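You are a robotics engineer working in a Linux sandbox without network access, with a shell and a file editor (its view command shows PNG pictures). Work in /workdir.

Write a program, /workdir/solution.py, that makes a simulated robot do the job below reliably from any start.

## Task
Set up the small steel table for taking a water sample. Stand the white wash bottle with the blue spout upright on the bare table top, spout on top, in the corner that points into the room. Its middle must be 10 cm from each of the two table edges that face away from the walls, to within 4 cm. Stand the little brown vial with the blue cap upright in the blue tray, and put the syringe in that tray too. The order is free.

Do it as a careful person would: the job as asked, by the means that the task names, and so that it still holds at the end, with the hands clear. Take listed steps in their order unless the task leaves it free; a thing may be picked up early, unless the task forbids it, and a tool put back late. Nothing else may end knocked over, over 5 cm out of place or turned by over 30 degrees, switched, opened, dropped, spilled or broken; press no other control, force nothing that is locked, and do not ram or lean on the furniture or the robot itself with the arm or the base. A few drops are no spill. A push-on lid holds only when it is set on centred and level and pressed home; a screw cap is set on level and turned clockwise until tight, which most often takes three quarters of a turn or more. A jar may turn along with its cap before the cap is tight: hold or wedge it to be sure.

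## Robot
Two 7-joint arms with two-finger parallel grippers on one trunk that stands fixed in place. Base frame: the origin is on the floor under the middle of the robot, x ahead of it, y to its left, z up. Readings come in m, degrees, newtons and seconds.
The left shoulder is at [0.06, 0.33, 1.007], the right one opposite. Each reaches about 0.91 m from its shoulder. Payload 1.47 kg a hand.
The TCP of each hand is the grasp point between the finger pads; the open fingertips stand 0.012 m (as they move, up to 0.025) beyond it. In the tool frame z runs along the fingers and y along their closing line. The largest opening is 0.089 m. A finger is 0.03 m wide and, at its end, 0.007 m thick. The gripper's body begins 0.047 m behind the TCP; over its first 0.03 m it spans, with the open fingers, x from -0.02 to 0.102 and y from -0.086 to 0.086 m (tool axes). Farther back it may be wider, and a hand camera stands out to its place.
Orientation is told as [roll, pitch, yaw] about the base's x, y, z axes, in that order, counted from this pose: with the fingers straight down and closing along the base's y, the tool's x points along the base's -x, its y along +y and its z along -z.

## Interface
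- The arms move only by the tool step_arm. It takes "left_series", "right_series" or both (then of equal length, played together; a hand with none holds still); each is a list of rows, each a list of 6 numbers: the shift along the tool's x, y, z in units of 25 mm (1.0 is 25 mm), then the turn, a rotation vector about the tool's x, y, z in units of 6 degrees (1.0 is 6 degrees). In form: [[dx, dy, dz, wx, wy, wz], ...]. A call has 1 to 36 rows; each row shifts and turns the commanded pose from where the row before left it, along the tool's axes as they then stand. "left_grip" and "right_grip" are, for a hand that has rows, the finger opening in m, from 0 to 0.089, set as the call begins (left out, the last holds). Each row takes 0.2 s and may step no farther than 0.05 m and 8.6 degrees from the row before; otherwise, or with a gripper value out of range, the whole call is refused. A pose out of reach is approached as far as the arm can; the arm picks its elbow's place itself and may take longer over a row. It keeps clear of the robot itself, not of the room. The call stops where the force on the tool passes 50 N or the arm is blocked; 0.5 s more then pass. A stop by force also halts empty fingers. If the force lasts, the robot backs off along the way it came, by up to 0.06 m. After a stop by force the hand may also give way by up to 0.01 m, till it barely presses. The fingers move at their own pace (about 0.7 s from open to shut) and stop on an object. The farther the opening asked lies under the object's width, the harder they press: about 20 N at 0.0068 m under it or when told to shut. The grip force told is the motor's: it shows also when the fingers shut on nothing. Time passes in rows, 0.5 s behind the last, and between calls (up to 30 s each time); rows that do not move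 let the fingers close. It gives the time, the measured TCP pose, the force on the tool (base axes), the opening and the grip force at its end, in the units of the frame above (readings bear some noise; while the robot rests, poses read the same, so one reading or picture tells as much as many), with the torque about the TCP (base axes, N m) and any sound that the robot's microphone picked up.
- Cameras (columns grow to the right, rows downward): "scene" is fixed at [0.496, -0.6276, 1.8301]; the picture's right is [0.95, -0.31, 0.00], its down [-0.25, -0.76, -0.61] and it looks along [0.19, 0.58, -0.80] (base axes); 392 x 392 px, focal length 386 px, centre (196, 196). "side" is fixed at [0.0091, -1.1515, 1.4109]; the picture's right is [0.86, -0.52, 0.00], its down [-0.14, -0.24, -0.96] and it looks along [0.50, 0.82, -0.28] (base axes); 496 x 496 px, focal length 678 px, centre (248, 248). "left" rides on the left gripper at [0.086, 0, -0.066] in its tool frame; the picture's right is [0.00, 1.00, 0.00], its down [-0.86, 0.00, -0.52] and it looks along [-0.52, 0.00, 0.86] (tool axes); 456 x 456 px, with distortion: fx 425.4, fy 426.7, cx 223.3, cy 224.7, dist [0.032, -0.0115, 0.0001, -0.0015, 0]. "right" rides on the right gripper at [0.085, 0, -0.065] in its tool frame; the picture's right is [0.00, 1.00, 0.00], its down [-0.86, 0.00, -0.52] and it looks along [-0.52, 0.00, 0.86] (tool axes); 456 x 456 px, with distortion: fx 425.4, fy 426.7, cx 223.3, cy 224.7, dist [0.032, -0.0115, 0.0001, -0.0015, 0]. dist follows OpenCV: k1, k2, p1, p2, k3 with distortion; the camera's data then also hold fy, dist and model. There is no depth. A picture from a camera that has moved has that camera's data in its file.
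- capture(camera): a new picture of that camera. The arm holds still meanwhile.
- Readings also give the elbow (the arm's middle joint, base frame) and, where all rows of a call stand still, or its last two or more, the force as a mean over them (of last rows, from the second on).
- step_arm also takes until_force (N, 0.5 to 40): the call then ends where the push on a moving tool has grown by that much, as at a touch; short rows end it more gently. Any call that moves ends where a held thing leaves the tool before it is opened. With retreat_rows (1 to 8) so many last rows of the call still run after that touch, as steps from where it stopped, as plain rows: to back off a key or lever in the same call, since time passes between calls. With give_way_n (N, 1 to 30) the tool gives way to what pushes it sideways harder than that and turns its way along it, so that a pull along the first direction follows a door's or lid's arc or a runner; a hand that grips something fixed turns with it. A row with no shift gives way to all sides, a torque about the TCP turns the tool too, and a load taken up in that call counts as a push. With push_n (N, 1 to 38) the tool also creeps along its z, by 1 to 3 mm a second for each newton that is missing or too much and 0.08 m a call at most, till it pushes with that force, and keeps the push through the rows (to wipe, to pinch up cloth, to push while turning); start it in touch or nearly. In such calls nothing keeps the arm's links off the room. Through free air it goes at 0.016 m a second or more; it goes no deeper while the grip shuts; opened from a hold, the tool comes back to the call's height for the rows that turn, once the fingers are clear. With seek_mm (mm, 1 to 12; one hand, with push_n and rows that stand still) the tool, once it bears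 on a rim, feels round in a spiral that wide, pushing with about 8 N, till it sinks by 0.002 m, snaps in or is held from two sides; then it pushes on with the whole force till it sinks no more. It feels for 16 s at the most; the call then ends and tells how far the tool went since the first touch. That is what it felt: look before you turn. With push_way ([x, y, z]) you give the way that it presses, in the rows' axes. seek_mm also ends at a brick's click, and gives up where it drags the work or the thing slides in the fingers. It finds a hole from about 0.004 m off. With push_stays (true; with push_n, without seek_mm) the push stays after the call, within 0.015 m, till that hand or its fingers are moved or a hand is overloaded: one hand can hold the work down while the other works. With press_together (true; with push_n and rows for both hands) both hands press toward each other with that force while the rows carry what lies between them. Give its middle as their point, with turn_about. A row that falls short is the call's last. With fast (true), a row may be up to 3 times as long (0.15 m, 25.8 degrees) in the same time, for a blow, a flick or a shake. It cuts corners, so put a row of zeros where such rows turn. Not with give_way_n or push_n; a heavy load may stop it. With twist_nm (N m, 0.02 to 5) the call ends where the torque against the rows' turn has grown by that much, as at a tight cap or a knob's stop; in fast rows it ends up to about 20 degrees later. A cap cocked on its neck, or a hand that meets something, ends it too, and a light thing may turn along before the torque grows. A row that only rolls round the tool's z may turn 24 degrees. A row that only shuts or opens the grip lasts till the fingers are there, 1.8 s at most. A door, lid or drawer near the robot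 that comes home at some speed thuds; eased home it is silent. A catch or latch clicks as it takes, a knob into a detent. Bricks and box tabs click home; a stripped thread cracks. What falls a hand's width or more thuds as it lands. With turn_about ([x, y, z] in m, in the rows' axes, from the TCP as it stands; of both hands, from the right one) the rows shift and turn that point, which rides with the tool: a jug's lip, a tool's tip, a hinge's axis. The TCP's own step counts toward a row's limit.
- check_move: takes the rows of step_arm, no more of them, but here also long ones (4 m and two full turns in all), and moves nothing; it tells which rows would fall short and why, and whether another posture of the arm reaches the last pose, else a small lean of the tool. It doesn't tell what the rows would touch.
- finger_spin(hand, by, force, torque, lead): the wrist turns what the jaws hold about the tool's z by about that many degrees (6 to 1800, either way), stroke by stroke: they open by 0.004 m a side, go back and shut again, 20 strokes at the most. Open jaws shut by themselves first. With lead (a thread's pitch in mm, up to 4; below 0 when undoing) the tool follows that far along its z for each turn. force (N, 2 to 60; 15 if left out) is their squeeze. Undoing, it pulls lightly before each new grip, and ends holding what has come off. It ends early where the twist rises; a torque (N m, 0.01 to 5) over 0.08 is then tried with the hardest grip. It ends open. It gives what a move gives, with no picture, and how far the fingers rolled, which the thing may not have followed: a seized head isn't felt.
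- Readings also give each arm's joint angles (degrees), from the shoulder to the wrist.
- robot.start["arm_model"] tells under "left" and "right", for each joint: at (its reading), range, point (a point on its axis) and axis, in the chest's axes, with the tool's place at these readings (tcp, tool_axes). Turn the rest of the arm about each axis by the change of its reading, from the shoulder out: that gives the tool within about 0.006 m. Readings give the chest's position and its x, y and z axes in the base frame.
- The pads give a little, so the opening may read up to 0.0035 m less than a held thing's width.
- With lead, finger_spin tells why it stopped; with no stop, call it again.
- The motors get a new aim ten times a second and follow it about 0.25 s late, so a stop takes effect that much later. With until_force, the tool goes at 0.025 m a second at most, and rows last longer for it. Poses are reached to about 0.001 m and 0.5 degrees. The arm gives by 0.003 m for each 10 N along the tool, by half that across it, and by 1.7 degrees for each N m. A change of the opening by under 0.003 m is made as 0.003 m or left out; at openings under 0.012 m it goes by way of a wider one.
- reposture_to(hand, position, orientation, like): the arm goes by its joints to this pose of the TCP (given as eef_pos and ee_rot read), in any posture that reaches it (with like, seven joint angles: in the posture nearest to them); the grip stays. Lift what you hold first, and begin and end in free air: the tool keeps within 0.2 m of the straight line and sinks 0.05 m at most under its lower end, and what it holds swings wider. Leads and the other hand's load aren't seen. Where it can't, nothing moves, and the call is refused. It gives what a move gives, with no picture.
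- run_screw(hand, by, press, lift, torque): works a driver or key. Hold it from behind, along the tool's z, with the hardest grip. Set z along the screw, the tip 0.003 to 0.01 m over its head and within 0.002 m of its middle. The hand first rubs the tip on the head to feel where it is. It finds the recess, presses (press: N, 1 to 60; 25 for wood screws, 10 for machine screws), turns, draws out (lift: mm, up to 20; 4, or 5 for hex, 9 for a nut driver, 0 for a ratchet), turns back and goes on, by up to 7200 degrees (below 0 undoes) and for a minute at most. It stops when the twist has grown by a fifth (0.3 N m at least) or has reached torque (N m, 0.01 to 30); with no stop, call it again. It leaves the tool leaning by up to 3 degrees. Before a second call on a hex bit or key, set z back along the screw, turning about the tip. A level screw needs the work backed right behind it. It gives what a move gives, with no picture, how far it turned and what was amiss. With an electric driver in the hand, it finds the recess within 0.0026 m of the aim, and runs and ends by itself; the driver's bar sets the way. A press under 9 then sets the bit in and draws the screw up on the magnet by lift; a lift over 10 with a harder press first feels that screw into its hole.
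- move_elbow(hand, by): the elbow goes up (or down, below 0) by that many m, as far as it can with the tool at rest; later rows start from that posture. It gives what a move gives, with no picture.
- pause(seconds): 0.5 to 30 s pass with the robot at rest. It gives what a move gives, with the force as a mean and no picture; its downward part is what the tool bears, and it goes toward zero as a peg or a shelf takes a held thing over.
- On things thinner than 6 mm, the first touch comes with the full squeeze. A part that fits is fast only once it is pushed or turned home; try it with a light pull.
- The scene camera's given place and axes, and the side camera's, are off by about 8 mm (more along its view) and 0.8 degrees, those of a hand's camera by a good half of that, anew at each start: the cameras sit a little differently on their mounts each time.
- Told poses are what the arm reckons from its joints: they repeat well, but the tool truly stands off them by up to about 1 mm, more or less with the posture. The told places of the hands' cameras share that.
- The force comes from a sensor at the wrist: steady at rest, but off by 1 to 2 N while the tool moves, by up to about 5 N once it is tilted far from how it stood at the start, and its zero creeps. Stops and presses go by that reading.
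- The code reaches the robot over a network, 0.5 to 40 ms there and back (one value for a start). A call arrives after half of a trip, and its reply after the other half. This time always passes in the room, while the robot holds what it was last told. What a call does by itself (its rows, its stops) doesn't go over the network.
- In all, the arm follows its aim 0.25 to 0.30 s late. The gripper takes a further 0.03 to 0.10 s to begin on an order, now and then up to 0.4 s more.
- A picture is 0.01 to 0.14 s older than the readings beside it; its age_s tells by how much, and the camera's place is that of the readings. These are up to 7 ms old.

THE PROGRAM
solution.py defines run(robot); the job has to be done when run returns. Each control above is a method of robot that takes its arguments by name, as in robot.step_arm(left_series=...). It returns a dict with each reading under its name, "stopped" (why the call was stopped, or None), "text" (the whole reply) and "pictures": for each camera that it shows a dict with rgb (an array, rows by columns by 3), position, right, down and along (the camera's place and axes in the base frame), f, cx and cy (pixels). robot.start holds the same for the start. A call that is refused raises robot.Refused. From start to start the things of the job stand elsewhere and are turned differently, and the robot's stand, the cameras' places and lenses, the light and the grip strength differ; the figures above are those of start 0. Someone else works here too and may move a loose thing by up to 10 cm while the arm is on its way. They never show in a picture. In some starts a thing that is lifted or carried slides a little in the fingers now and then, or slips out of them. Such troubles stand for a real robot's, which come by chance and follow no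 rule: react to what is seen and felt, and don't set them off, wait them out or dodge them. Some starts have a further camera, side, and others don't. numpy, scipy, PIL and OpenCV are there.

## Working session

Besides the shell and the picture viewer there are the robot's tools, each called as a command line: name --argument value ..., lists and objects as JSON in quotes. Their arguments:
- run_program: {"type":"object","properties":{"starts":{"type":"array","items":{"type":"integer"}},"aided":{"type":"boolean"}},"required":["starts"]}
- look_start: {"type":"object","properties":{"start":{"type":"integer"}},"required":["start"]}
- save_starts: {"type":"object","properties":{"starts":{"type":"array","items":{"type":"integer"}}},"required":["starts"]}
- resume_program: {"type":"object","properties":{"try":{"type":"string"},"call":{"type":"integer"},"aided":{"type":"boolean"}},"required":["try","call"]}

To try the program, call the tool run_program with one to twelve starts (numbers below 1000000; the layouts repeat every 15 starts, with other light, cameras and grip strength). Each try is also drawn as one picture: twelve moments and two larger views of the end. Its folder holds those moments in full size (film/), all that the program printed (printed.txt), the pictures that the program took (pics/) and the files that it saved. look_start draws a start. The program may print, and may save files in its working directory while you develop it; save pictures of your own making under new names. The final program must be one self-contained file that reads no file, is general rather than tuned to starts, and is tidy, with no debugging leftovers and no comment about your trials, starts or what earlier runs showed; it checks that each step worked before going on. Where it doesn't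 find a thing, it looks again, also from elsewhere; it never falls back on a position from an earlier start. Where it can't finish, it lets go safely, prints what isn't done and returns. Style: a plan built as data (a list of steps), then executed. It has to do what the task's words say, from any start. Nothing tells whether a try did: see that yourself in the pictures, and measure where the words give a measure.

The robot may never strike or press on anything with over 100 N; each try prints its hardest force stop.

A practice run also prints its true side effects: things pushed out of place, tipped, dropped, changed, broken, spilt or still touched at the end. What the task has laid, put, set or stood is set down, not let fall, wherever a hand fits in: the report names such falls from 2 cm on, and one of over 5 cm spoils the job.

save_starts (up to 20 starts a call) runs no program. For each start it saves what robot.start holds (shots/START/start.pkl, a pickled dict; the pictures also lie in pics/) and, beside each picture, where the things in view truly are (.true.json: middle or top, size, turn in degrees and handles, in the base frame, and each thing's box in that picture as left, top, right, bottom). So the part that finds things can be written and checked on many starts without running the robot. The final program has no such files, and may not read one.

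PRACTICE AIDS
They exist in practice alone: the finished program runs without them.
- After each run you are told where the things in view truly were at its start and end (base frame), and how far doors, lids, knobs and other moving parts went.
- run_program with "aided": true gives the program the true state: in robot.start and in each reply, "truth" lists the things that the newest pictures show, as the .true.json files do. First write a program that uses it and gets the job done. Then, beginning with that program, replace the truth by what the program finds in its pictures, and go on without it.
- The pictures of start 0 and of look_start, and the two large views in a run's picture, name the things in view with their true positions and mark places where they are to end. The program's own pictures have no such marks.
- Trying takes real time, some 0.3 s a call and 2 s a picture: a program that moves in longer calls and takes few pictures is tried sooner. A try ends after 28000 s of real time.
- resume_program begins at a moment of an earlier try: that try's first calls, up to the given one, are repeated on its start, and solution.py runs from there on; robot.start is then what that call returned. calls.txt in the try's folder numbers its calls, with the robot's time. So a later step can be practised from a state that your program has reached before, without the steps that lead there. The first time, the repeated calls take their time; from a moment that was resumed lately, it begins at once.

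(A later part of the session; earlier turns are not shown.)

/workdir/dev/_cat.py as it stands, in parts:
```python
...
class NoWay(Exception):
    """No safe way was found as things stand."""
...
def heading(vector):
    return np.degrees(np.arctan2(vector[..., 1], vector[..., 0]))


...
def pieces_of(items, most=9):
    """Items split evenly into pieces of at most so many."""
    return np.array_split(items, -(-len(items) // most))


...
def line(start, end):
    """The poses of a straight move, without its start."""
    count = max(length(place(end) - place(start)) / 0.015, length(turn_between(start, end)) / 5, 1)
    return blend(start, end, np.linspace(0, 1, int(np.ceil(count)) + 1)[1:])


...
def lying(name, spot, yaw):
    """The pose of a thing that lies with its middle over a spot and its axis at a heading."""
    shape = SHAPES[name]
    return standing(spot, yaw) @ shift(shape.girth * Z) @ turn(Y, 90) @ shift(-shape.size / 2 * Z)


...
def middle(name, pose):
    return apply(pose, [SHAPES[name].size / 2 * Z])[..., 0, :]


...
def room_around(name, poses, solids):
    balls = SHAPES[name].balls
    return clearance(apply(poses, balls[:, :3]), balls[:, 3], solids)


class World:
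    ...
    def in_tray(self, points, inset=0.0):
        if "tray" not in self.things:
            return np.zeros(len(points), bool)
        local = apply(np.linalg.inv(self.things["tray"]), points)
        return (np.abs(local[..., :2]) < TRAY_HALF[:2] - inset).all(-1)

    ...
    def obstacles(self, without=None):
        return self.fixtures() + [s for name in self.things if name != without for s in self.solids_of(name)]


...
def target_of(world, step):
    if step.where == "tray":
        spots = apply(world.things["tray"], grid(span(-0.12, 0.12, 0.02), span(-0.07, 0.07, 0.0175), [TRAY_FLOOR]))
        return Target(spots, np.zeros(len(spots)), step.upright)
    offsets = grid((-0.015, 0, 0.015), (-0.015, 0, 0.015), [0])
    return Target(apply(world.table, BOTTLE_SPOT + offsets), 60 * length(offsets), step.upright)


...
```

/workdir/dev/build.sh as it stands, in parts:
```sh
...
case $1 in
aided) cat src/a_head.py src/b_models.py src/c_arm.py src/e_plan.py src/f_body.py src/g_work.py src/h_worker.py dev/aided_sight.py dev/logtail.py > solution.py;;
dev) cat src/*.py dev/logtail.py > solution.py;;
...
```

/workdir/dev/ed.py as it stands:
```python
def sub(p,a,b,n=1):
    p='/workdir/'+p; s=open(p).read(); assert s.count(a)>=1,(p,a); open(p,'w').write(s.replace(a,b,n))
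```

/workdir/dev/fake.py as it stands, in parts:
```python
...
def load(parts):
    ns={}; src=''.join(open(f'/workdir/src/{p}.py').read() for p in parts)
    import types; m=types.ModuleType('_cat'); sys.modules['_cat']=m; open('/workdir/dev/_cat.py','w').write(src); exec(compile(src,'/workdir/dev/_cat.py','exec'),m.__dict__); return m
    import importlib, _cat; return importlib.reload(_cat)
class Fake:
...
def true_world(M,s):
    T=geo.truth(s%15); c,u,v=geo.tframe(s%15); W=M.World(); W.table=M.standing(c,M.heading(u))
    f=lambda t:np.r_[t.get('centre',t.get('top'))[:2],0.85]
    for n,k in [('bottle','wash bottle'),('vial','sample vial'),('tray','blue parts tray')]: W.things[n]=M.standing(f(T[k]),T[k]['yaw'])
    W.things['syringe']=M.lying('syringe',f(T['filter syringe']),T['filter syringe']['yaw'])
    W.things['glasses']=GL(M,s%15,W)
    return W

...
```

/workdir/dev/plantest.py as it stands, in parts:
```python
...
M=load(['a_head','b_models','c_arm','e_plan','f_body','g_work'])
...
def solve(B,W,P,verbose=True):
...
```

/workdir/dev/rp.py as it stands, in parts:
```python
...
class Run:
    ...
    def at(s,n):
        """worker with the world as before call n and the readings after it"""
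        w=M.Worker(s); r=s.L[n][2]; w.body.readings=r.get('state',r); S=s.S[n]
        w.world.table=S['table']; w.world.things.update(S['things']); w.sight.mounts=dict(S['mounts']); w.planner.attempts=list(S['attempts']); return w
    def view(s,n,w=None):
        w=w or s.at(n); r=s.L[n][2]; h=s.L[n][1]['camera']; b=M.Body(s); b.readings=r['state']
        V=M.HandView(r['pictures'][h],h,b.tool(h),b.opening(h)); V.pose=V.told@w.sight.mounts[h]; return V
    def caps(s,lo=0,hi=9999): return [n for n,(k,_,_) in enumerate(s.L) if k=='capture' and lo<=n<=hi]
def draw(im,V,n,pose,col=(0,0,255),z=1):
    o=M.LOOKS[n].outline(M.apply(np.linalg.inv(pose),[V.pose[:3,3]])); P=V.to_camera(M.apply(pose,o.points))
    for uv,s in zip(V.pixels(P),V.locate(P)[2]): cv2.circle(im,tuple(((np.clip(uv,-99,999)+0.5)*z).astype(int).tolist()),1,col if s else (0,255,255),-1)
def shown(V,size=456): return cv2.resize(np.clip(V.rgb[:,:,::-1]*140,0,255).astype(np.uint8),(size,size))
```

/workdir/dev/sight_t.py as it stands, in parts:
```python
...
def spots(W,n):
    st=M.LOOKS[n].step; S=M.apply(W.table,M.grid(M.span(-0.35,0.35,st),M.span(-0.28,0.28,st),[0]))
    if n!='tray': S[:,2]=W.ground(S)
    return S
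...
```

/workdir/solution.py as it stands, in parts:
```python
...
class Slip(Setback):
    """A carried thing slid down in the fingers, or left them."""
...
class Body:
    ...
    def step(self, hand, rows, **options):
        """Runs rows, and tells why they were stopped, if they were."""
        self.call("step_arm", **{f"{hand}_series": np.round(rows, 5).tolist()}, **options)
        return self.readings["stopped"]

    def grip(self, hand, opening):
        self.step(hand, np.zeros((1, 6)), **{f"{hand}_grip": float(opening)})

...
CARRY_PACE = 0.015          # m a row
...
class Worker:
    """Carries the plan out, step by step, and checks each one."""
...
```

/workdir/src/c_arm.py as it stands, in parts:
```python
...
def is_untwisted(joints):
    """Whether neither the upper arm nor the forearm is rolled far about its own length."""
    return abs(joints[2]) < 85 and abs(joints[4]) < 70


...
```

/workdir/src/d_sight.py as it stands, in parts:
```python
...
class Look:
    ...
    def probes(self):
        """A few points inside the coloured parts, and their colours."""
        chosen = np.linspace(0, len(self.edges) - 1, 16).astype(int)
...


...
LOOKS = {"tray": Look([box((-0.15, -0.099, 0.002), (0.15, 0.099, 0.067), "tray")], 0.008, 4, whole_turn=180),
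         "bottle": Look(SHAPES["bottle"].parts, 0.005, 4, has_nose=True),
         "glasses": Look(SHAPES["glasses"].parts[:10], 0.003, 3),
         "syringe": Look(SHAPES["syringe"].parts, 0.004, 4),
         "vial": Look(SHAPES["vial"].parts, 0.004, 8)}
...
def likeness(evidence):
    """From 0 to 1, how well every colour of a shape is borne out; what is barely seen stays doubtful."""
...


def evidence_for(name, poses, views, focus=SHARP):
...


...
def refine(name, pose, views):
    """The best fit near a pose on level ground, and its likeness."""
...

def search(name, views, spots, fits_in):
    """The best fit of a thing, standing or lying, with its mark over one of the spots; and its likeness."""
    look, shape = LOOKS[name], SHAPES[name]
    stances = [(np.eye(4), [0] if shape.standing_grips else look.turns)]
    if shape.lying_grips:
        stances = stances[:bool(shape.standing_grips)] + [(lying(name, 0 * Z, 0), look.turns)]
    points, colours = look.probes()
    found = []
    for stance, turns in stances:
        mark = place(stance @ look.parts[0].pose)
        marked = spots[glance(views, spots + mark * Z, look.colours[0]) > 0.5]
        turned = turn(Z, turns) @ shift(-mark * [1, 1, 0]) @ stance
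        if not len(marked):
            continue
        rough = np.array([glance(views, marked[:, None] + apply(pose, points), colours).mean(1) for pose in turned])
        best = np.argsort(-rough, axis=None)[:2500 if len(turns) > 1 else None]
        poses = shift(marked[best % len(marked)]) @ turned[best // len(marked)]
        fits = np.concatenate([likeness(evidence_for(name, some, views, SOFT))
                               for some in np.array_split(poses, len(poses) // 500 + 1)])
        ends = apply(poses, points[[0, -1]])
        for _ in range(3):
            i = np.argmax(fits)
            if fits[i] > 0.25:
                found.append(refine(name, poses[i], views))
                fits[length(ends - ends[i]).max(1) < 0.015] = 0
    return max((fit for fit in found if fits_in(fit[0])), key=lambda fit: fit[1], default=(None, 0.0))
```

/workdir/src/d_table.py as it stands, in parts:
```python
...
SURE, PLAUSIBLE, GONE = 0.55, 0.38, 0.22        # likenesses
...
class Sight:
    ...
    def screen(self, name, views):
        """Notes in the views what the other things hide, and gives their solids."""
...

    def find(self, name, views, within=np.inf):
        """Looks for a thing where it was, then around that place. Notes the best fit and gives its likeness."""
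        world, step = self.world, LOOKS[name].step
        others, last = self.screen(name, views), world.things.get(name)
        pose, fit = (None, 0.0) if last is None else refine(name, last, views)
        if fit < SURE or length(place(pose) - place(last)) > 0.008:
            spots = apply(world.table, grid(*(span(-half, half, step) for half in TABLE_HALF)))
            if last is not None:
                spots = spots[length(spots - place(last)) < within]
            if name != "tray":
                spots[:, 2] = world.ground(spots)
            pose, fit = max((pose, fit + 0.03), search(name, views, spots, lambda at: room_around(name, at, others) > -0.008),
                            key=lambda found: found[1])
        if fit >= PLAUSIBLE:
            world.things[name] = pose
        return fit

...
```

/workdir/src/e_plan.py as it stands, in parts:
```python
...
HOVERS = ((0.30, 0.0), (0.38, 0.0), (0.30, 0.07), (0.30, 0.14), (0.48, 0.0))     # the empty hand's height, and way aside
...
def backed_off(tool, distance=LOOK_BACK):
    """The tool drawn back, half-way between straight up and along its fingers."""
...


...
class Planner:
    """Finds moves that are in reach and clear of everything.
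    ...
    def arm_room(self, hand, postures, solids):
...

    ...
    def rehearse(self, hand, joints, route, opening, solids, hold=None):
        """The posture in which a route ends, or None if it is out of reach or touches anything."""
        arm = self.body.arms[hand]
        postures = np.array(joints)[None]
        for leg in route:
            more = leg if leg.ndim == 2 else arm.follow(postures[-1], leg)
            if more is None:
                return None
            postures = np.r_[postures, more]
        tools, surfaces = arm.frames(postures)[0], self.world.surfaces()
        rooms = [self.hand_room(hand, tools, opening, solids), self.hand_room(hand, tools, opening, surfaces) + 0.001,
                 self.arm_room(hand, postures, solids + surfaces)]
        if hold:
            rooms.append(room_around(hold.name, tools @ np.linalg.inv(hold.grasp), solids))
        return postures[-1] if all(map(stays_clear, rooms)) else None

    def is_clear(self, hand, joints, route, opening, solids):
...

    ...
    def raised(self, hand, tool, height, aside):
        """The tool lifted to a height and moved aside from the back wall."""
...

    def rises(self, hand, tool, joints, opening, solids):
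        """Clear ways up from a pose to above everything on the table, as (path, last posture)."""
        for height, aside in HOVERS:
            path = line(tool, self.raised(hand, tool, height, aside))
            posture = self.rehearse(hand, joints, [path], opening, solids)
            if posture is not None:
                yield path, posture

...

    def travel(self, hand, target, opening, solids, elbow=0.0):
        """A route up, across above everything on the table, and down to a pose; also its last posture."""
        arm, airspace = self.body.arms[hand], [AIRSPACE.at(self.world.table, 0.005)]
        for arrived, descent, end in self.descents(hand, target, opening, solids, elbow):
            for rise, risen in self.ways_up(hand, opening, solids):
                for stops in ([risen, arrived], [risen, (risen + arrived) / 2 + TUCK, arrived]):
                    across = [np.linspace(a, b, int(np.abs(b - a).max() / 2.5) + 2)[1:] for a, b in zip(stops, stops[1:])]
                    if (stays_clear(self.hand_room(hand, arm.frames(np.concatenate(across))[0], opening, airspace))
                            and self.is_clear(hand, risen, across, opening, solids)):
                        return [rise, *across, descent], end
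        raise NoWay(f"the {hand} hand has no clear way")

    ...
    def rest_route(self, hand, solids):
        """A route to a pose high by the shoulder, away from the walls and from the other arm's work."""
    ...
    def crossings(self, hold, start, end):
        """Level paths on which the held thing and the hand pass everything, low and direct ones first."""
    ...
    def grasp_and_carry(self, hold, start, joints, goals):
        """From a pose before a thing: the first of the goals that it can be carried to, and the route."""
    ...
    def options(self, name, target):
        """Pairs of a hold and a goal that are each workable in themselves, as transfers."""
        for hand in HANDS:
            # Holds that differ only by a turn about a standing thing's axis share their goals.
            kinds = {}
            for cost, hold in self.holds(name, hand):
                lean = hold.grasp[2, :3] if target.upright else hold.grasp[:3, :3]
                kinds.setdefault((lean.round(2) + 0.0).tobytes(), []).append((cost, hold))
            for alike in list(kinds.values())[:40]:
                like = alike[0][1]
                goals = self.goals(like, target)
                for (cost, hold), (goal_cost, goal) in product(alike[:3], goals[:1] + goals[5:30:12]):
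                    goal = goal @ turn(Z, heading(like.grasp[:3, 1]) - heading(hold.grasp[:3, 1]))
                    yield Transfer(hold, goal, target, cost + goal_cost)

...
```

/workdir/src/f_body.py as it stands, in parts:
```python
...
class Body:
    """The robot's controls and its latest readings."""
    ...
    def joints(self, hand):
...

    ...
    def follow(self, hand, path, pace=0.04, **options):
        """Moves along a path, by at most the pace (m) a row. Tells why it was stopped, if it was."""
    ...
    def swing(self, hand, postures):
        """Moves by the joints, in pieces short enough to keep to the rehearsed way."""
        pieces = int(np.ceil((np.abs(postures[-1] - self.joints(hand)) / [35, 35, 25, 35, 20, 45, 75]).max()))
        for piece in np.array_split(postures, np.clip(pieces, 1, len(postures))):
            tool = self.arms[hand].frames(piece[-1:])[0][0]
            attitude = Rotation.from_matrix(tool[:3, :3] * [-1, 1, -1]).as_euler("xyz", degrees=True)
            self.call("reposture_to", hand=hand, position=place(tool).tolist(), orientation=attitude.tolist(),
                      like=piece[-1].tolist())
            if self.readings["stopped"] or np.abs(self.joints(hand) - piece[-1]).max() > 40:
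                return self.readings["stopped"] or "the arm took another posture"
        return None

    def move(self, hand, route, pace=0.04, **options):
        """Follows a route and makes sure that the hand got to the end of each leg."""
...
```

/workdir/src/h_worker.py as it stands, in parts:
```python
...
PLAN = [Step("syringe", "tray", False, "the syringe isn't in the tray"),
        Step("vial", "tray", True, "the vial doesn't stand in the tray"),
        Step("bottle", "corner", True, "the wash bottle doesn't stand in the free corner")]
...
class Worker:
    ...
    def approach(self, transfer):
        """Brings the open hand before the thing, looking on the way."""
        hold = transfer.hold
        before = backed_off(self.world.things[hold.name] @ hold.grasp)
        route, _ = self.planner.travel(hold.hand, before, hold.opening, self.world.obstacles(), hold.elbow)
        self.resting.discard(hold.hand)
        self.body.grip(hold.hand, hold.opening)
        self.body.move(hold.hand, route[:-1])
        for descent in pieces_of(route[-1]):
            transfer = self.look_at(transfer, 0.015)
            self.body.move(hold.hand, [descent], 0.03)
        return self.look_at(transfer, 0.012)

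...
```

```bash
cd /workdir; for s in 106 110 113 116 117 114; do echo == $s; grep -E "TRANSFER|!! (move_thing|LEANT|no rest)" runs/019_start$s/debug.txt | cut -c1-130; grep "find bottle 1v" runs/019_start$s/debug.txt | awk '{printf "%s ",$4}'; echo; done
cat > dev/dbg.py <<'E'
import pickle,glob,numpy as np
np.set_printoptions(precision=0,suppress=True,linewidth=200)
for f in sorted(glob.glob('/workdir/runs/019_*/log.pkl')):
    L=pickle.load(open(f,'rb')); prev=L[0][2]
    for n,(k,kw,r) in enumerate(L):
        if k in('capture','start'): continue
        if k=='reposture_to':
            h=kw['hand']; q=np.array(r[h+'_joint angles']); a=np.array(prev[h+'_joint angles']); e=np.abs(q-kw['like']).max()
            if e>15: print(f[14:-8],n,h,a,np.array(kw['like']),q,np.array(prev[h+'_eef_pos'])*1000,np.array(kw['position'])*1000,r['time']-prev['time'])
        prev=r
E
python3 dev/dbg.py
```

```text
== 106
TRANSFER bottle right cost 0.9 tilt 80 at 0.086 op 0.089 el 0.0 to [0.482 0.057 0.965]
TRANSFER syringe left cost 1.2 tilt 0 at 0.056 op 0.046 el -40.0 to [0.638 0.008 0.861]
TRANSFER syringe left cost 4.0 tilt 50 at 0.093 op 0.046 el -40.0 to [0.921 0.116 0.865]
  !! move_thing the fingers didn't close on the syringe
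TRANSFER syringe left cost 3.0 tilt 41 at 0.057 op 0.046 el -40.0 to [0.86  0.098 0.865]
  !! move_thing the syringe didn't come down as it should
TRANSFER syringe left cost 3.9 tilt 31 at 0.068 op 0.046 el 0.0 to [0.862 0.098 0.865]
TRANSFER vial left cost 0.8 tilt 10 at 0.052 op 0.057 el 0.0 to [0.588 0.007 0.88 ]
TRANSFER vial left cost 3.3 tilt 40 at 0.050 op 0.057 el 0.0 to [0.877 0.149 0.884]
0.85 0.77 0.84 0.70 0.76 0.84 
== 110
TRANSFER syringe left cost 2.0 tilt 31 at 0.068 op 0.046 el 0.0 to [0.842 0.11  0.865]
  !! move_thing the syringe isn't where it should be
TRANSFER syringe left cost 2.0 tilt 31 at 0.068 op 0.046 el 0.0 to [0.84  0.107 0.865]
  !! move_thing the left hand didn't get there: stopped in row 8 (left hand): the held thing left the tool; the commanded pose is 
TRANSFER bottle right cost 0.9 tilt 80 at 0.086 op 0.089 el 0.0 to [0.482 0.055 0.965]
TRANSFER syringe left cost 6.4 tilt 25 at 0.049 op 0.034 el 0.0 to [0.811 0.081 0.865]
TRANSFER vial left cost 0.7 tilt 30 at 0.051 op 0.057 el 0.0 to [0.833 0.158 0.884]
0.82 0.84 0.77 0.70 0.79 0.82 
== 113
TRANSFER syringe left cost 1.9 tilt 21 at 0.077 op 0.046 el 0.0 to [0.786 0.021 0.865]
  !! move_thing the syringe can't be taken and carried like that
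TRANSFER syringe left cost 1.9 tilt 20 at 0.049 op 0.046 el 0.0 to [0.785 0.049 0.865]
  !! move_thing the left hand didn't get there: stopped in row 9 (left hand): the held thing left the tool; the commanded pose is 
TRANSFER syringe left cost 1.8 tilt 30 at 0.067 op 0.046 el 0.0 to [0.814 0.049 0.865]
TRANSFER vial left cost 1.1 tilt 50 at 0.049 op 0.057 el 0.0 to [0.887 0.117 0.884]
TRANSFER bottle right cost 1.8 tilt 80 at 0.086 op 0.089 el 0.0 to [ 0.446 -0.051  0.965]
  !! move_thing the bottle slid down in the fingers
TRANSFER bottle right cost 2.0 tilt 80 at 0.086 op 0.089 el 0.0 to [ 0.447 -0.05   0.965]
  !! move_thing the right hand didn't get there: the arm took another posture
TRANSFER bottle left cost 1.9 tilt 80 at 0.086 op 0.089 el -75.0 to [ 0.447 -0.05   0.965]
0.86 0.79 0.81 0.61 0.73 0.79 0.70 0.76 0.56 0.71 0.81 
== 116
TRANSFER syringe left cost 0.7 tilt 20 at 0.063 op 0.046 el -40.0 to [0.755 0.093 0.865]
  !! move_thing the syringe isn't where it should be
TRANSFER syringe left cost 0.6 tilt 10 at 0.059 op 0.046 el -40.0 to [0.731 0.099 0.865]
TRANSFER vial left cost 0.6 tilt 20 at 0.052 op 0.057 el 0.0 to [0.776 0.142 0.884]
TRANSFER bottle right cost 1.4 tilt 80 at 0.086 op 0.089 el 0.0 to [0.446 0.019 0.965]
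0.81 0.80 0.77 0.68 0.74 0.82 
== 117
TRANSFER bottle right cost 1.6 tilt 80 at 0.086 op 0.089 el -40.0 to [0.483 0.056 0.965]
TRANSFER syringe left cost 10.8 tilt 19 at 0.052 op 0.046 el -40.0 to [0.787 0.057 0.865]
  !! move_thing the syringe isn't where it should be
TRANSFER syringe left cost 2.8 tilt 25 at 0.061 op 0.046 el -40.0 to [0.797 0.059 0.865]
TRANSFER vial left cost 0.4 tilt 20 at 0.052 op 0.057 el 0.0 to [0.788 0.124 0.884]
0.82 0.83 0.72 0.59 0.73 0.81 
== 114
TRANSFER syringe right cost 0.2 tilt 10 at 0.059 op 0.046 el 0.0 to [ 0.554 -0.465  0.865]
TRANSFER vial right cost 0.4 tilt 0 at 0.052 op 0.057 el 0.0 to [ 0.549 -0.546  0.884]
TRANSFER bottle left cost 2.4 tilt 70 at 0.112 op 0.089 el 40.0 to [ 0.331 -0.3    0.965]
0.76 0.74 0.87 0.85 0.82 
019_start106 35 right [ 1. 11. -1. 96.  3. 10. -2.] [  2.  26.  -1.  98.   5. -24.  -3.] [-13.  27.  21.  97.  23. -26. -29.] [ 771. -327. 1211.] [ 818. -336. 1150.] 1.4000000000000057
019_start113 242 right [ 28. -25. -22. 139.  -0.   1.  -8.] [ 43. -23. -29. 154.  -3. -33.  -9.] [ 81. -37. -49. 151.  34. -39. -53.] [ 587. -281. 1179.] [ 552. -207. 1150.] 1.7999999999999545
019_start116 130 right [ -8.   9.   2. 100.  -8.   8.   7.] [ -6.  23.   1. 103. -10. -26.   8.] [ 16.  25. -30. 101. -29. -29.  36.] [ 757. -395. 1207.] [ 798. -359. 1150.] 1.5
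```

```bash
cd /workdir && python3 - <<'E'
import sys; sys.path.insert(0,'dev')
from ed import sub
s=open('src/e_plan.py').read()
a=s.index('        for height, aside in HOVERS:\n            above = self.raised'); b=s.index('    def travel(self')
s=s[:a]+'''        arm = self.body.arms[hand]
        for (height, aside), from_below in product(HOVERS, (True, False)):
            above = self.raised(hand, target, height, aside)
            postures, (good,) = arm.solve((target if from_below else above)[None], elbow)
            if good and from_below:
                postures = arm.follow(postures[0], line(target, above))
            if good and postures is not None and is_untwisted(postures[-1]):
                last = self.rehearse(hand, postures[-1], [line(above, target)], opening, solids)
                if last is not None and is_untwisted(last) and self.arm_room(hand, postures[-1:], solids) > 0:
                    yield postures[-1], line(above, target), last

'''+s[b:]
open('src/e_plan.py','w').write(s)
sub('src/f_body.py','.max() > 40:','.max() > 60:')
sub('src/h_worker.py','''        for descent in pieces_of(route[-1]):
''','''        if not self.planner.is_clear(hold.hand, self.body.joints(hold.hand), route[-1:], hold.opening, self.world.obstacles()):
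            raise NoWay(f"the {hold.hand} arm came out in a posture that leaves no way down")
        for descent in pieces_of(route[-1]):
''')
E
cat > dev/dbg.py <<'E'
from plantest import *
import collections
s=12
R=Fake(M,s); B=M.Body(R); W=true_world(M,s); P=M.Planner(B,W)
for h in M.HANDS: B.move(h,P.rest_route(h,W.obstacles()))
del W.things['vial'],W.things['syringe']
opts=sorted(P.options('bottle',M.target_of(W,M.PLAN[2])),key=lambda o:o.cost); print(len(opts)); seen=[]
for o in opts:
    H=o.hold
    if any(H is x for x in seen): continue
    seen.append(H)
    if len(seen)>26: break
    g=W.things['bottle']@H.grasp; before=M.backed_off(g); q=None
    try:
        _,q=P.travel(H.hand,before,H.opening,W.obstacles(),H.elbow); _,r=P.grasp_and_carry(H,before,q,[o.goal]); res='OK lift %.3f'%(r[0][-1][2,3]-g[2,3])
    except M.NoWay as e: res=str(e)[-22:]+' cross %d'%len(list(M.islice(P.crossings(H,g,o.goal@H.grasp),8)))
    print(H.hand[0],'c%.1f tilt %.0f way %.0f>%.0f at %.3f el %.0f'%(o.cost,np.degrees(np.arccos(-g[2,2])),M.heading(g[:3,2]),M.heading((o.goal@H.grasp)[:3,2]),H.grasp[2,3],H.elbow),None if q is None else q.round(),res)
E
cd dev; OMP_NUM_THREADS=1 python3 dbg.py
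```

```text
24
r c1.4 tilt 80 way 18>45 at 0.086 el -40 [ 21.  53. -34.  87. -30. -48.  46.] OK lift 0.025
r c1.9 tilt 80 way 33>45 at 0.086 el 0 None  hand has no clear way cross 8
r c1.9 tilt 80 way 18>45 at 0.098 el -40 [ 21.  52. -34.  87. -31. -47.  46.] OK lift 0.025
r c3.8 tilt 70 way 48>45 at 0.099 el 0 None  hand has no clear way cross 8
r c3.8 tilt 70 way -42>45 at 0.099 el 0 None  hand has no clear way cross 8
r c3.9 tilt 70 way 48>45 at 0.087 el 0 None  hand has no clear way cross 8
```

```bash
cd /workdir && python3 - <<'E'
import sys; sys.path.insert(0,'dev')
from ed import sub
sub('src/e_plan.py','lean = hold.grasp[2, :3] if target.upright','lean = hold.grasp[2] if target.upright')
E
cd dev; export OMP_NUM_THREADS=1; python3 dbg.py | head -16; (python3 plantest.py 12 7 9 0 8 13 > /tmp/b1.txt 2>&1 &) ; python3 plantest.py 1 3 14 4 10 11 > /tmp/b2.txt 2>&1; sleep 10; cat /tmp/b1.txt /tmp/b2.txt | sed 's/  rest.*//' | cut -c1-140
```

```text
88
r c1.4 tilt 80 way 18>45 at 0.086 el -40 [ 21.  53. -34.  87. -30. -48.  46.] OK lift 0.025
r c1.8 tilt 80 way 18>45 at 0.098 el -40 [ 21.  52. -34.  87. -31. -47.  46.] OK lift 0.025
r c1.9 tilt 80 way 33>45 at 0.086 el 0 None  hand has no clear way cross 8
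r c2.0 tilt 80 way 3>45 at 0.086 el -75 [ 47.  64. -63.  95. -10. -40.  61.] OK lift 0.025
r c2.3 tilt 80 way -12>45 at 0.098 el 75 None  hand has no clear way cross 8
r c2.4 tilt 80 way 3>45 at 0.098 el -75 [ 47.  62. -63.  95. -11. -39.  60.] OK lift 0.025
r c2.7 tilt 80 way 18>45 at 0.111 el 0 [ -2.  45.   3.  91. -28. -38.  18.] OK lift 0.025
r c3.0 tilt 80 way 3>45 at 0.111 el 0 [ 14.  43.  -1.  94.  15. -38. -10.] OK lift 0.025
r c3.5 tilt 80 way -12>45 at 0.111 el 75 None  hand has no clear way cross 8
r c3.8 tilt 70 way 48>45 at 0.099 el 0 None  hand has no clear way cross 8
r c3.8 tilt 70 way -42>45 at 0.099 el 0 None  hand has no clear way cross 8
r c3.9 tilt 70 way 48>45 at 0.087 el 0 None  hand has no clear way cross 8
r c3.9 tilt 70 way -42>45 at 0.087 el 0 None  hand has no clear way cross 8
r c4.0 tilt 80 way 18>45 at 0.171 el 0 [ -4.  39.   5.  90. -34. -32.  23.] OK lift 0.025
r c4.0 tilt 80 way 3>45 at 0.171 el 0 [ 15.  37.  -3.  94.  19. -32. -13.] OK lift 0.025
start 1
   bottle  9      r c0.9 t10 tilt 80 at 0.086 op 0.089 el 0 lift 0.025 2 56 0 86 7 -42 -4 | 23 31 19 144 -4 -73 -10
   syringe 173    l c2.1 t87 tilt 0 at 0.070 op 0.046 el -40 lift 0.021 25 51 -39 65 31 73 -49 | 60 55 -44 62 36 76 36
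   syringe 117    l c2.8 t5 tilt 40 at 0.071 op 0.046 el 0 lift 0.116 47 34 -3 94 -52 42 96 | 9 60 15 57 -26 25 16
   vial    117    l c3.3 t7 tilt 40 at 0.050 op 0.057 el 0 lift 0.099 13 42 -1 70 16 105 -157 | 23 59 -21 55 47 35 -43
start 3
   syringe 117    l c0.5 t12 tilt 20 at 0.049 op 0.046 el 0 lift 0.096 41 10 1 127 14 25 -30 | 30 51 -19 64 4 50 33
   vial    117    l c0.7 t3 tilt 40 at 0.050 op 0.057 el 0 lift 0.099 34 53 2 65 29 29 -46 | 30 56 -20 62 25 24 -9
   bottle  9      r c1.3 t4 tilt 80 at 0.086 op 0.089 el 0 lift 0.025 2 31 13 141 12 -73 -8 | 16 29 25 153 -4 -78 -12
start 14
   bottle  9      r c1.2 t11 tilt 80 at 0.086 op 0.089 el 0 lift 0.025 30 34 -14 134 -15 -70 11 | 49 27 -6 152 14 -78 2
   syringe 117    l c3.6 t7 tilt 31 at 0.028 op 0.046 el -40 lift 0.096 48 24 -38 116 -20 25 50 | 33 57 -16 57 0 39 11
   vial    117    r c2.5 t5 tilt 40 at 0.050 op 0.057 el 0 lift 0.099 21 29 1 108 3 3 -3 | 18 50 6 71 5 20 -14
start 4
   syringe 117    r c1.0 t6 tilt 20 at 0.049 op 0.046 el 0 lift 0.096 30 13 1 123 14 26 -31 | 31 54 -9 58 5 50 9
   vial    117    r c1.2 t5 tilt 20 at 0.052 op 0.057 el 0 lift 0.099 42 15 0 116 -3 29 6 | 23 47 -4 64 9 49 -14
   bottle  9      r c2.0 t3 tilt 80 at 0.086 op 0.089 el -40 lift 0.025 17 59 -40 93 -14 -52 42 | 75 28 -33 161 12 -82 16
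start 10
   syringe 117    l c0.4 t9 tilt 10 at 0.053 op 0.046 el 0 lift 0.096 30 13 1 117 13 47 -77 | 29 40 -17 79 10 53 12
   vial    117    l c0.4 t4 tilt 30 at 0.051 op 0.057 el 0 lift 0.099 39 35 0 91 2 24 -3 | 30 52 -21 63 0 42 35
   bottle  9      r c1.4 t2 tilt 70 at 0.099 op 0.089 el 0 lift 0.025 14 52 -8 83 6 -24 2 | 27 13 13 156 -5 -58 -2
start 11
   syringe 117    l c0.7 t6 tilt 20 at 0.063 op 0.046 el -40 lift 0.096 38 40 -39 87 4 62 92 | 26 44 -10 75 8 42 0
   vial    117    l c0.6 t4 tilt 20 at 0.052 op 0.057 el 0 lift 0.099 36 0 0 136 4 24 -7 | 25 46 -12 67 -2 51 34
   bottle  9      r c1.3 t2 tilt 80 at 0.086 op 0.089 el 0 lift 0.025 -10 55 0 88 -26 -45 16 | 25 27 16 153 -5 -79 -7
```

```bash
cd /workdir && cat /tmp/b1.txt | sed 's/  rest.*//' | cut -c1-140; grep -n "SURVEY\|find bottle [0-9]*v\|truth bottle" runs/011_start117/debug.txt | head -24; cat > dev/dbg.py <<'E'
from rp import *
R=Run('011_start117'); caps=R.caps(85,135); print(caps)
w=R.at(caps[-1]); Vs=[R.view(n,w) for n in caps[:8]]
T=[t for n in caps for t in R.L[n][2].get('truth',[]) if t['name']=='wash bottle'][-1]; print(T)
ims=[]
for yaw in (T['yaw'],T['yaw']+180):
    p=M.lying('bottle',np.r_[T['centre'][:2],0.85],yaw); w.sight.screen('bottle',Vs); p2,f=M.refine('bottle',p,Vs); print(yaw,f,M.middle('bottle',p2),M.evidence_for('bottle',p2[None],Vs)[:,0])
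for V in Vs:
    im=shown(V); draw(im,V,'bottle',p2); ims.append(cv2.resize(im,(320,320)))
while len(ims)<8: ims.append(0*ims[0])
cv2.imwrite('v.png',np.vstack([np.hstack(ims[:4]),np.hstack(ims[4:])]))
E
cd dev; OMP_NUM_THREADS=1 python3 dbg.py
```

```text
start 12
   bottle  9      r c1.4 t37 tilt 80 at 0.086 op 0.089 el -40 lift 0.025 16 67 -31 69 -27 -44 46 | 67 34 -30 143 -6 -74 17
   syringe 165    l c1.9 t107 tilt 8 at 0.040 op 0.046 el -40 lift 0.096 20 55 -39 60 27 68 -53 | 64 51 -50 70 33 80 47
   syringe 117    l c1.1 t13 tilt 20 at 0.049 op 0.046 el 0 lift 0.096 27 43 0 70 17 79 -127 | 33 56 -28 58 27 51 -8
   vial    117    l c1.0 t7 tilt 30 at 0.051 op 0.057 el 0 lift 0.099 8 22 1 100 24 78 -135 | 25 55 -22 60 27 40 -16
start 7
   syringe 117    l c0.1 t9 tilt 10 at 0.059 op 0.046 el 0 lift 0.096 15 10 1 122 10 41 -50 | 30 44 0 70 0 56 0
   vial    117    r c0.2 t4 tilt 20 at 0.052 op 0.057 el 0 lift 0.099 15 2 0 134 9 25 -18 | 20 17 5 113 1 30 -7
   bottle  9      r c1.4 t3 tilt 70 at 0.112 op 0.089 el 0 lift 0.100 -27 66 71 86 39 -29 -93 | -32 59 90 153 27 -66 -68
start 9
   syringe 117    r c0.2 t6 tilt 10 at 0.059 op 0.046 el 0 lift 0.096 7 46 0 67 -9 62 61 | -14 8 -1 126 0 37 -1
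   vial    117    r c0.4 t3 tilt 0 at 0.052 op 0.057 el 0 lift 0.099 14 -30 0 156 0 54 -6 | -6 16 -20 108 7 57 1
   bottle  9      r c3.7 t5 tilt 70 at 0.112 op 0.089 el 0 lift 0.025 -1 2 -2 133 -39 105 152 | 24 -2 23 138 -41 103 150
start 0
   syringe 117    r c0.8 t7 tilt 20 at 0.049 op 0.046 el 0 lift 0.096 32 27 1 100 20 39 -55 | 33 56 -21 56 12 52 18
   vial    117    l c2.2 t4 tilt 30 at 0.051 op 0.057 el 0 lift 0.099 43 37 -1 87 -12 27 21 | 22 54 5 59 -1 38 -6
   bottle  9      r c1.2 t5 tilt 80 at 0.086 op 0.089 el 0 lift 0.025 7 32 5 139 4 -71 -4 | 26 29 19 151 14 -80 -9
start 8
   syringe 117    l c1.8 t9 tilt 21 at 0.077 op 0.046 el 0 lift 0.096 50 10 -1 128 -15 22 51 | 28 52 -8 61 7 46 22
   vial    117    l c1.1 t7 tilt 50 at 0.049 op 0.057 el 0 lift 0.099 18 32 36 114 46 -17 -59 | 50 73 -59 59 32 28 34
   bottle  9      r c1.9 t2 tilt 80 at 0.086 op 0.089 el 0 lift 0.025 -14 55 0 88 -22 -45 13 | 24 26 19 160 13 -86 -7
start 13
   syringe 117    l c2.0 t6 tilt 20 at 0.063 op 0.046 el -40 lift 0.096 30 48 -40 69 22 91 157 | 25 55 -12 56 4 51 18
   vial    117    l c0.8 t5 tilt 20 at 0.052 op 0.057 el 0 lift 0.099 34 19 0 111 -3 30 8 | 16 45 -5 68 6 47 -6
   bottle  9      r c1.6 t5 tilt 80 at 0.086 op 0.089 el 0 lift 0.025 28 26 -7 155 -3 -81 3 | 38 27 1 153 -5 -79 -1
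1:SURVEY
8:         truth bottle [0.882, -0.21, 0.965] -177.0 0
18:      find bottle 6v 0.82 [ 0.888 -0.21   0.965] up -178
26:      find bottle 1v 0.84 [ 0.887 -0.21   0.965] up 178
28:      find bottle 1v 0.80 [ 0.884 -0.211  0.965] up -175
31:      find bottle 1v 0.85 [ 0.887 -0.211  0.965] up -176
34:         truth bottle [0.48, 0.056, 0.991] -148.0 0
39:SURVEY
42:         truth bottle [0.885, -0.208, 0.965] -176.0 0
51:      find bottle 6v 0.83 [ 0.892 -0.209  0.965] up 175
59:      find bottle 1v 0.83 [ 0.89  -0.208  0.965] up 173
61:      find bottle 1v 0.81 [ 0.887 -0.208  0.965] up -178
64:      find bottle 1v 0.86 [ 0.889 -0.208  0.965] up -177
67:         truth bottle [0.481, 0.055, 0.989] -142.0 0
71:SURVEY
75:         truth bottle [0.75, -0.1, 0.885] -102.0 91
84:      find bottle 6v 0.11 [ 0.889 -0.208  0.965] up -177
98:      find bottle 12v 0.12 [ 0.889 -0.208  0.965] up -177
164:SURVEY
168:SURVEY
172:SURVEY
184:      find bottle 6v 0.03
201:      find bottle 14v 0.03
224:SURVEY
[92, 94, 97, 103, 105, 107, 113, 115, 121, 128, 135]
{'name': 'wash bottle', 'centre': [0.75, -0.1, 0.885], 'size': [0.08, 0.072, 0.23], 'yaw': -102.0, 'tilt': 91, 'foot_top_z': [0.834, 0.936]}
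-102.0 0.08778891630006982 [ 0.745 -0.106  0.886] [[ 609.846 1526.221    0.       0.       0.   ]
 [   0.     341.656    0.       0.       0.   ]]
78.0 0.09070986194921166 [ 0.746 -0.098  0.886] [[1098.093 1021.752    0.       0.       0.   ]
 [  42.666  211.075    0.       0.       0.   ]]
```

View /workdir/dev/v.png

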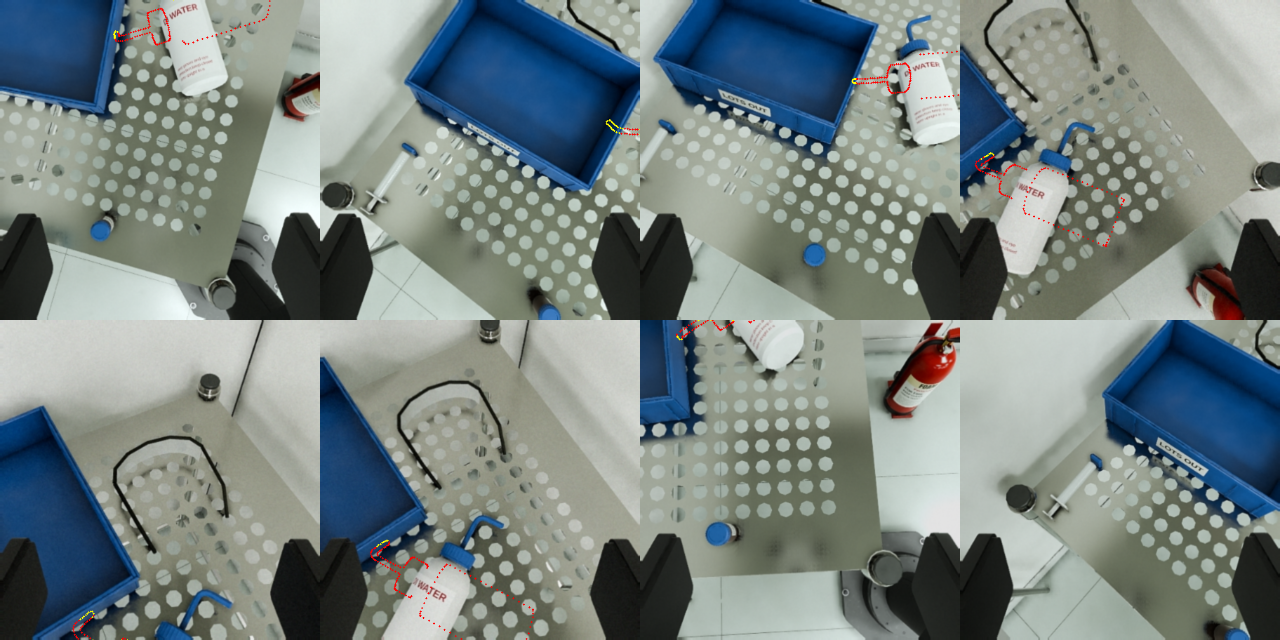

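```bash
cd /workdir && cat dev/sight_t.py | head -40; cat > dev/dbg.py <<'E'
from rp import *
R=Run('011_start117'); caps=R.caps(85,135)
w=R.at(caps[5]); Vs=[R.view(n,w) for n in caps[:6]]
others=w.sight.screen('bottle',Vs)
p=M.lying('bottle',np.r_[0.75,-0.1,0.85],-12); p2,f=M.refine('bottle',p,Vs); print(f,M.middle('bottle',p2),M.heading(p2[:3,2]),M.room_around('bottle',p2,others),M.likeness(M.evidence_for('bottle',p[None],Vs,M.SOFT)))
print(M.LOOKS['bottle'].probes()[1],M.LOOKS['syringe'].probes()[1],M.LOOKS['vial'].probes()[1])
t=time.time(); print(w.sight.find('bottle',Vs),time.time()-t)
E
cd dev; OMP_NUM_THREADS=1 python3 dbg.py
```

```text
from calib import *
from fake import load
import time
M=load(['a_head','b_models','c_arm','d_sight','d_table','f_body'])
Mo=pickle.load(open('/workdir/dev/mounts.pkl','rb'))
def truth_world(k):
    s=int(k['run'].split('start')[1]); c,u,v=geo.tframe(s%15); W=M.World(); W.table=M.standing(c,M.heading(u)); T=k['truth']
    for n in ('tray','glasses','bottle','vial','syringe'):
        if n not in T: continue
        t=T[n]; c=np.array(t.get('centre',t.get('top')))
        if n=='tray': W.things[n]=M.standing(np.r_[c[:2],0.85],t['yaw'])
        elif n=='glasses': W.things[n]=M.standing(np.r_[c[:2],0.85],t['yaw']+180)
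        elif n=='syringe' or t['tilt']>45: W.things[n]=M.lying(n,c-[0,0,M.SHAPES[n].girth],t['yaw'])
        else: W.things[n]=M.standing(c-[0,0,M.SHAPES[n].size/2],t['yaw'])@M.shift([-0.004*(n=='bottle'),0,0])
    return W
def own_balls(k):
    h=k['cam']; t,R=geo.tool(k['state'],h); b=M.finger_balls(k['state'][h+'_gripper_width']); return np.c_[b[:,:3]@R.T+t,b[:,3]]
def true_view(k): return M.View(corrected(k['pic'],Mo[k['run'],k['cam']]))
def draw(im,V,n,pose,col=(0,0,255),z=1):
    o=M.LOOKS[n].outline(M.apply(np.linalg.inv(pose),[V.pose[:3,3]])); P=V.to_camera(M.apply(pose,o.points))
    for uv,s in zip(V.pixels(P),V.locate(P)[2]): cv2.circle(im,tuple(((np.clip(uv,-99,999)+0.5)*z).astype(int).tolist()),1,col if s else (0,255,255),-1)
def shown(V,size=380): return cv2.resize(np.clip(V.rgb[:,:,::-1]*140,0,255).astype(np.uint8),(size,size))
def err(n,a,b):
    if a is None: return 9,999
    d=np.linalg.norm((M.middle(n,a)-M.middle(n,b))[:2]); ax=0 if M.is_upright(b) else 2
    y=0 if n=='vial' and M.is_upright(b) else abs((M.heading(a[:3,ax])-M.heading(b[:3,ax])+180)%360-180)
    if n=='tray': y=min(y,180-y)
    return d+(M.is_upright(a)!=M.is_upright(b)),y
def spots(W,n):
    st=M.LOOKS[n].step; S=M.apply(W.table,M.grid(M.span(-0.35,0.35,st),M.span(-0.28,0.28,st),[0]))
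    if n!='tray': S[:,2]=W.ground(S)
    return S
def hand_view(k):
    h=k['cam']; t,R=geo.tool(k['state'],h); T=M.shift(t); T[:3,:3]=R
    return M.HandView(k['pic'],h,T,k['state'][h+'_gripper_width'])

Mo2=pickle.load(open('/workdir/dev/mounts2.pkl','rb'))
def cal_view(k):
    V=hand_view(k); V.pose=V.told@Mo2[k['run'],k['cam']]; return V
def others(W,n): return [s for m in W.things if m!=n and m!='glasses' for s in W.solids_of(m,0)]
0.7351765756996566 [ 0.752 -0.097  0.886] -12.249678668455251 0.012850808305925474 [0.508]
[0 0 0 0 0 0 0 0 0 1 1 1 1 1 1 1] [0 0 0 1 1 1 1 1 1 1 1 1 1 1 1 1] [0 0 0 0 0 0 2 2 2 2 2 2 2 2 2 2]
0.34993291947839145 12.423547983169556
```

```bash
cd /workdir && python3 - <<'E'
import sys; sys.path.insert(0,'dev')
from ed import sub
s=open('src/d_table.py').read()
a=s.index('            pose, fit = max((pose, fit + 0.03)'); b=s.index('        if fit >= PLAUSIBLE:')
s=s[:a]+'''            # Over the tray everything is blue, so the spots there must not crowd out the others.
            over_tray = world.in_tray(spots, -0.02) & (name != "tray")
            found = [search(name, views, spots[part], others) for part in (over_tray, ~over_tray)]
            pose, fit = max((pose, fit + 0.03), *found, key=lambda entry: entry[1])
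'''+s[b:]
open('src/d_table.py','w').write(s)
sub('src/d_sight.py','''def search(name, views, spots, fits_in):
    """The best fit of a thing, standing or lying, with its mark over one of the spots; and its likeness."""''','''def search(name, views, spots, solids):
    """The best fit of a thing, standing or lying, clear of the solids and with its mark over one of the spots."""''')
sub('src/d_sight.py','''    return max((fit for fit in found if fits_in(fit[0])), key=lambda fit: fit[1], default=(None, 0.0))''','''    possible = [(pose, fit) for pose, fit in found if room_around(name, pose, solids) > -0.008]
    return max(possible, key=lambda entry: entry[1], default=(None, 0.0))''')
E
cat > dev/dbg.py <<'E'
from rp import *
import re
for run in ('011_start106','011_start113','011_start117'):
    R=Run(run); txt=open(f'/workdir/runs/{run}/debug.txt').read()
    for blk in txt.split('SURVEY')[1:]:
        caps=[int(x) for x in re.findall(r'#(\d+) capture',blk.split('find tray')[0])]
        if len(caps)<6 or 'find tray' not in blk: continue
        T=[t for n in caps for t in R.L[n][2].get('truth',[]) if t['name']=='wash bottle']
        if not T or T[-1]['tilt']<45: continue
        w=R.at(caps[-1]+1); Vs=[R.view(n,w) for n in caps]; w.world.things.pop('bottle',None); t=time.time(); f=w.sight.find('bottle',Vs); p=w.world.things.get('bottle')
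        print(run,caps[0],T[-1]['centre'],'%.2f'%f,None if p is None else (M.middle('bottle',p),M.heading(p[:3,2]).round()),round(time.time()-t))
        break
E
cd dev; OMP_NUM_THREADS=1 python3 dbg.py
```

```text
011_start106 53 [0.599, -0.554, 0.036] 0.03 None 11
011_start113 155 [-0.218, -0.55, 0.035] 0.03 None 8
011_start117 92 [0.75, -0.1, 0.885] 0.74 (array([ 0.753, -0.097,  0.886]), np.float64(-13.0)) 16
```

```bash
cd /workdir
cat > dev/exp_drop.py <<'E'

# ---- test: let go of a thing once on its way, to exercise the recovery
PLAN[:]=[s for s in PLAN if s.name in ONLY]
_carry=Worker.carry; _dropped=[]
def _drop(self,hold,legs):
    if hold.name==DROP and not _dropped:
        _dropped.append(1); k=int(abs(self.body.robot.start['left_joint angles'][0]*10))%3
        self.body.move(hold.hand,[legs[0]],CARRY_PACE)
        if k: self.body.move(hold.hand,[legs[1][:len(legs[1])*k//2]],CARRY_PACE)
        self.body.grip(hold.hand,hold.width+0.003); self.body.step(hold.hand,np.zeros((4,6)))
        self.body.grip(hold.hand,hold.width-0.004)
        raise Slip(f'test{k}')
    return _carry(self,hold,legs)
Worker.carry=_drop
E
(cat src/*.py dev/logtail.py; echo "ONLY=['vial']; DROP='vial'"; cat dev/exp_drop.py) > solution.py; python3 -m py_compile solution.py
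```

```text
(no output)
```

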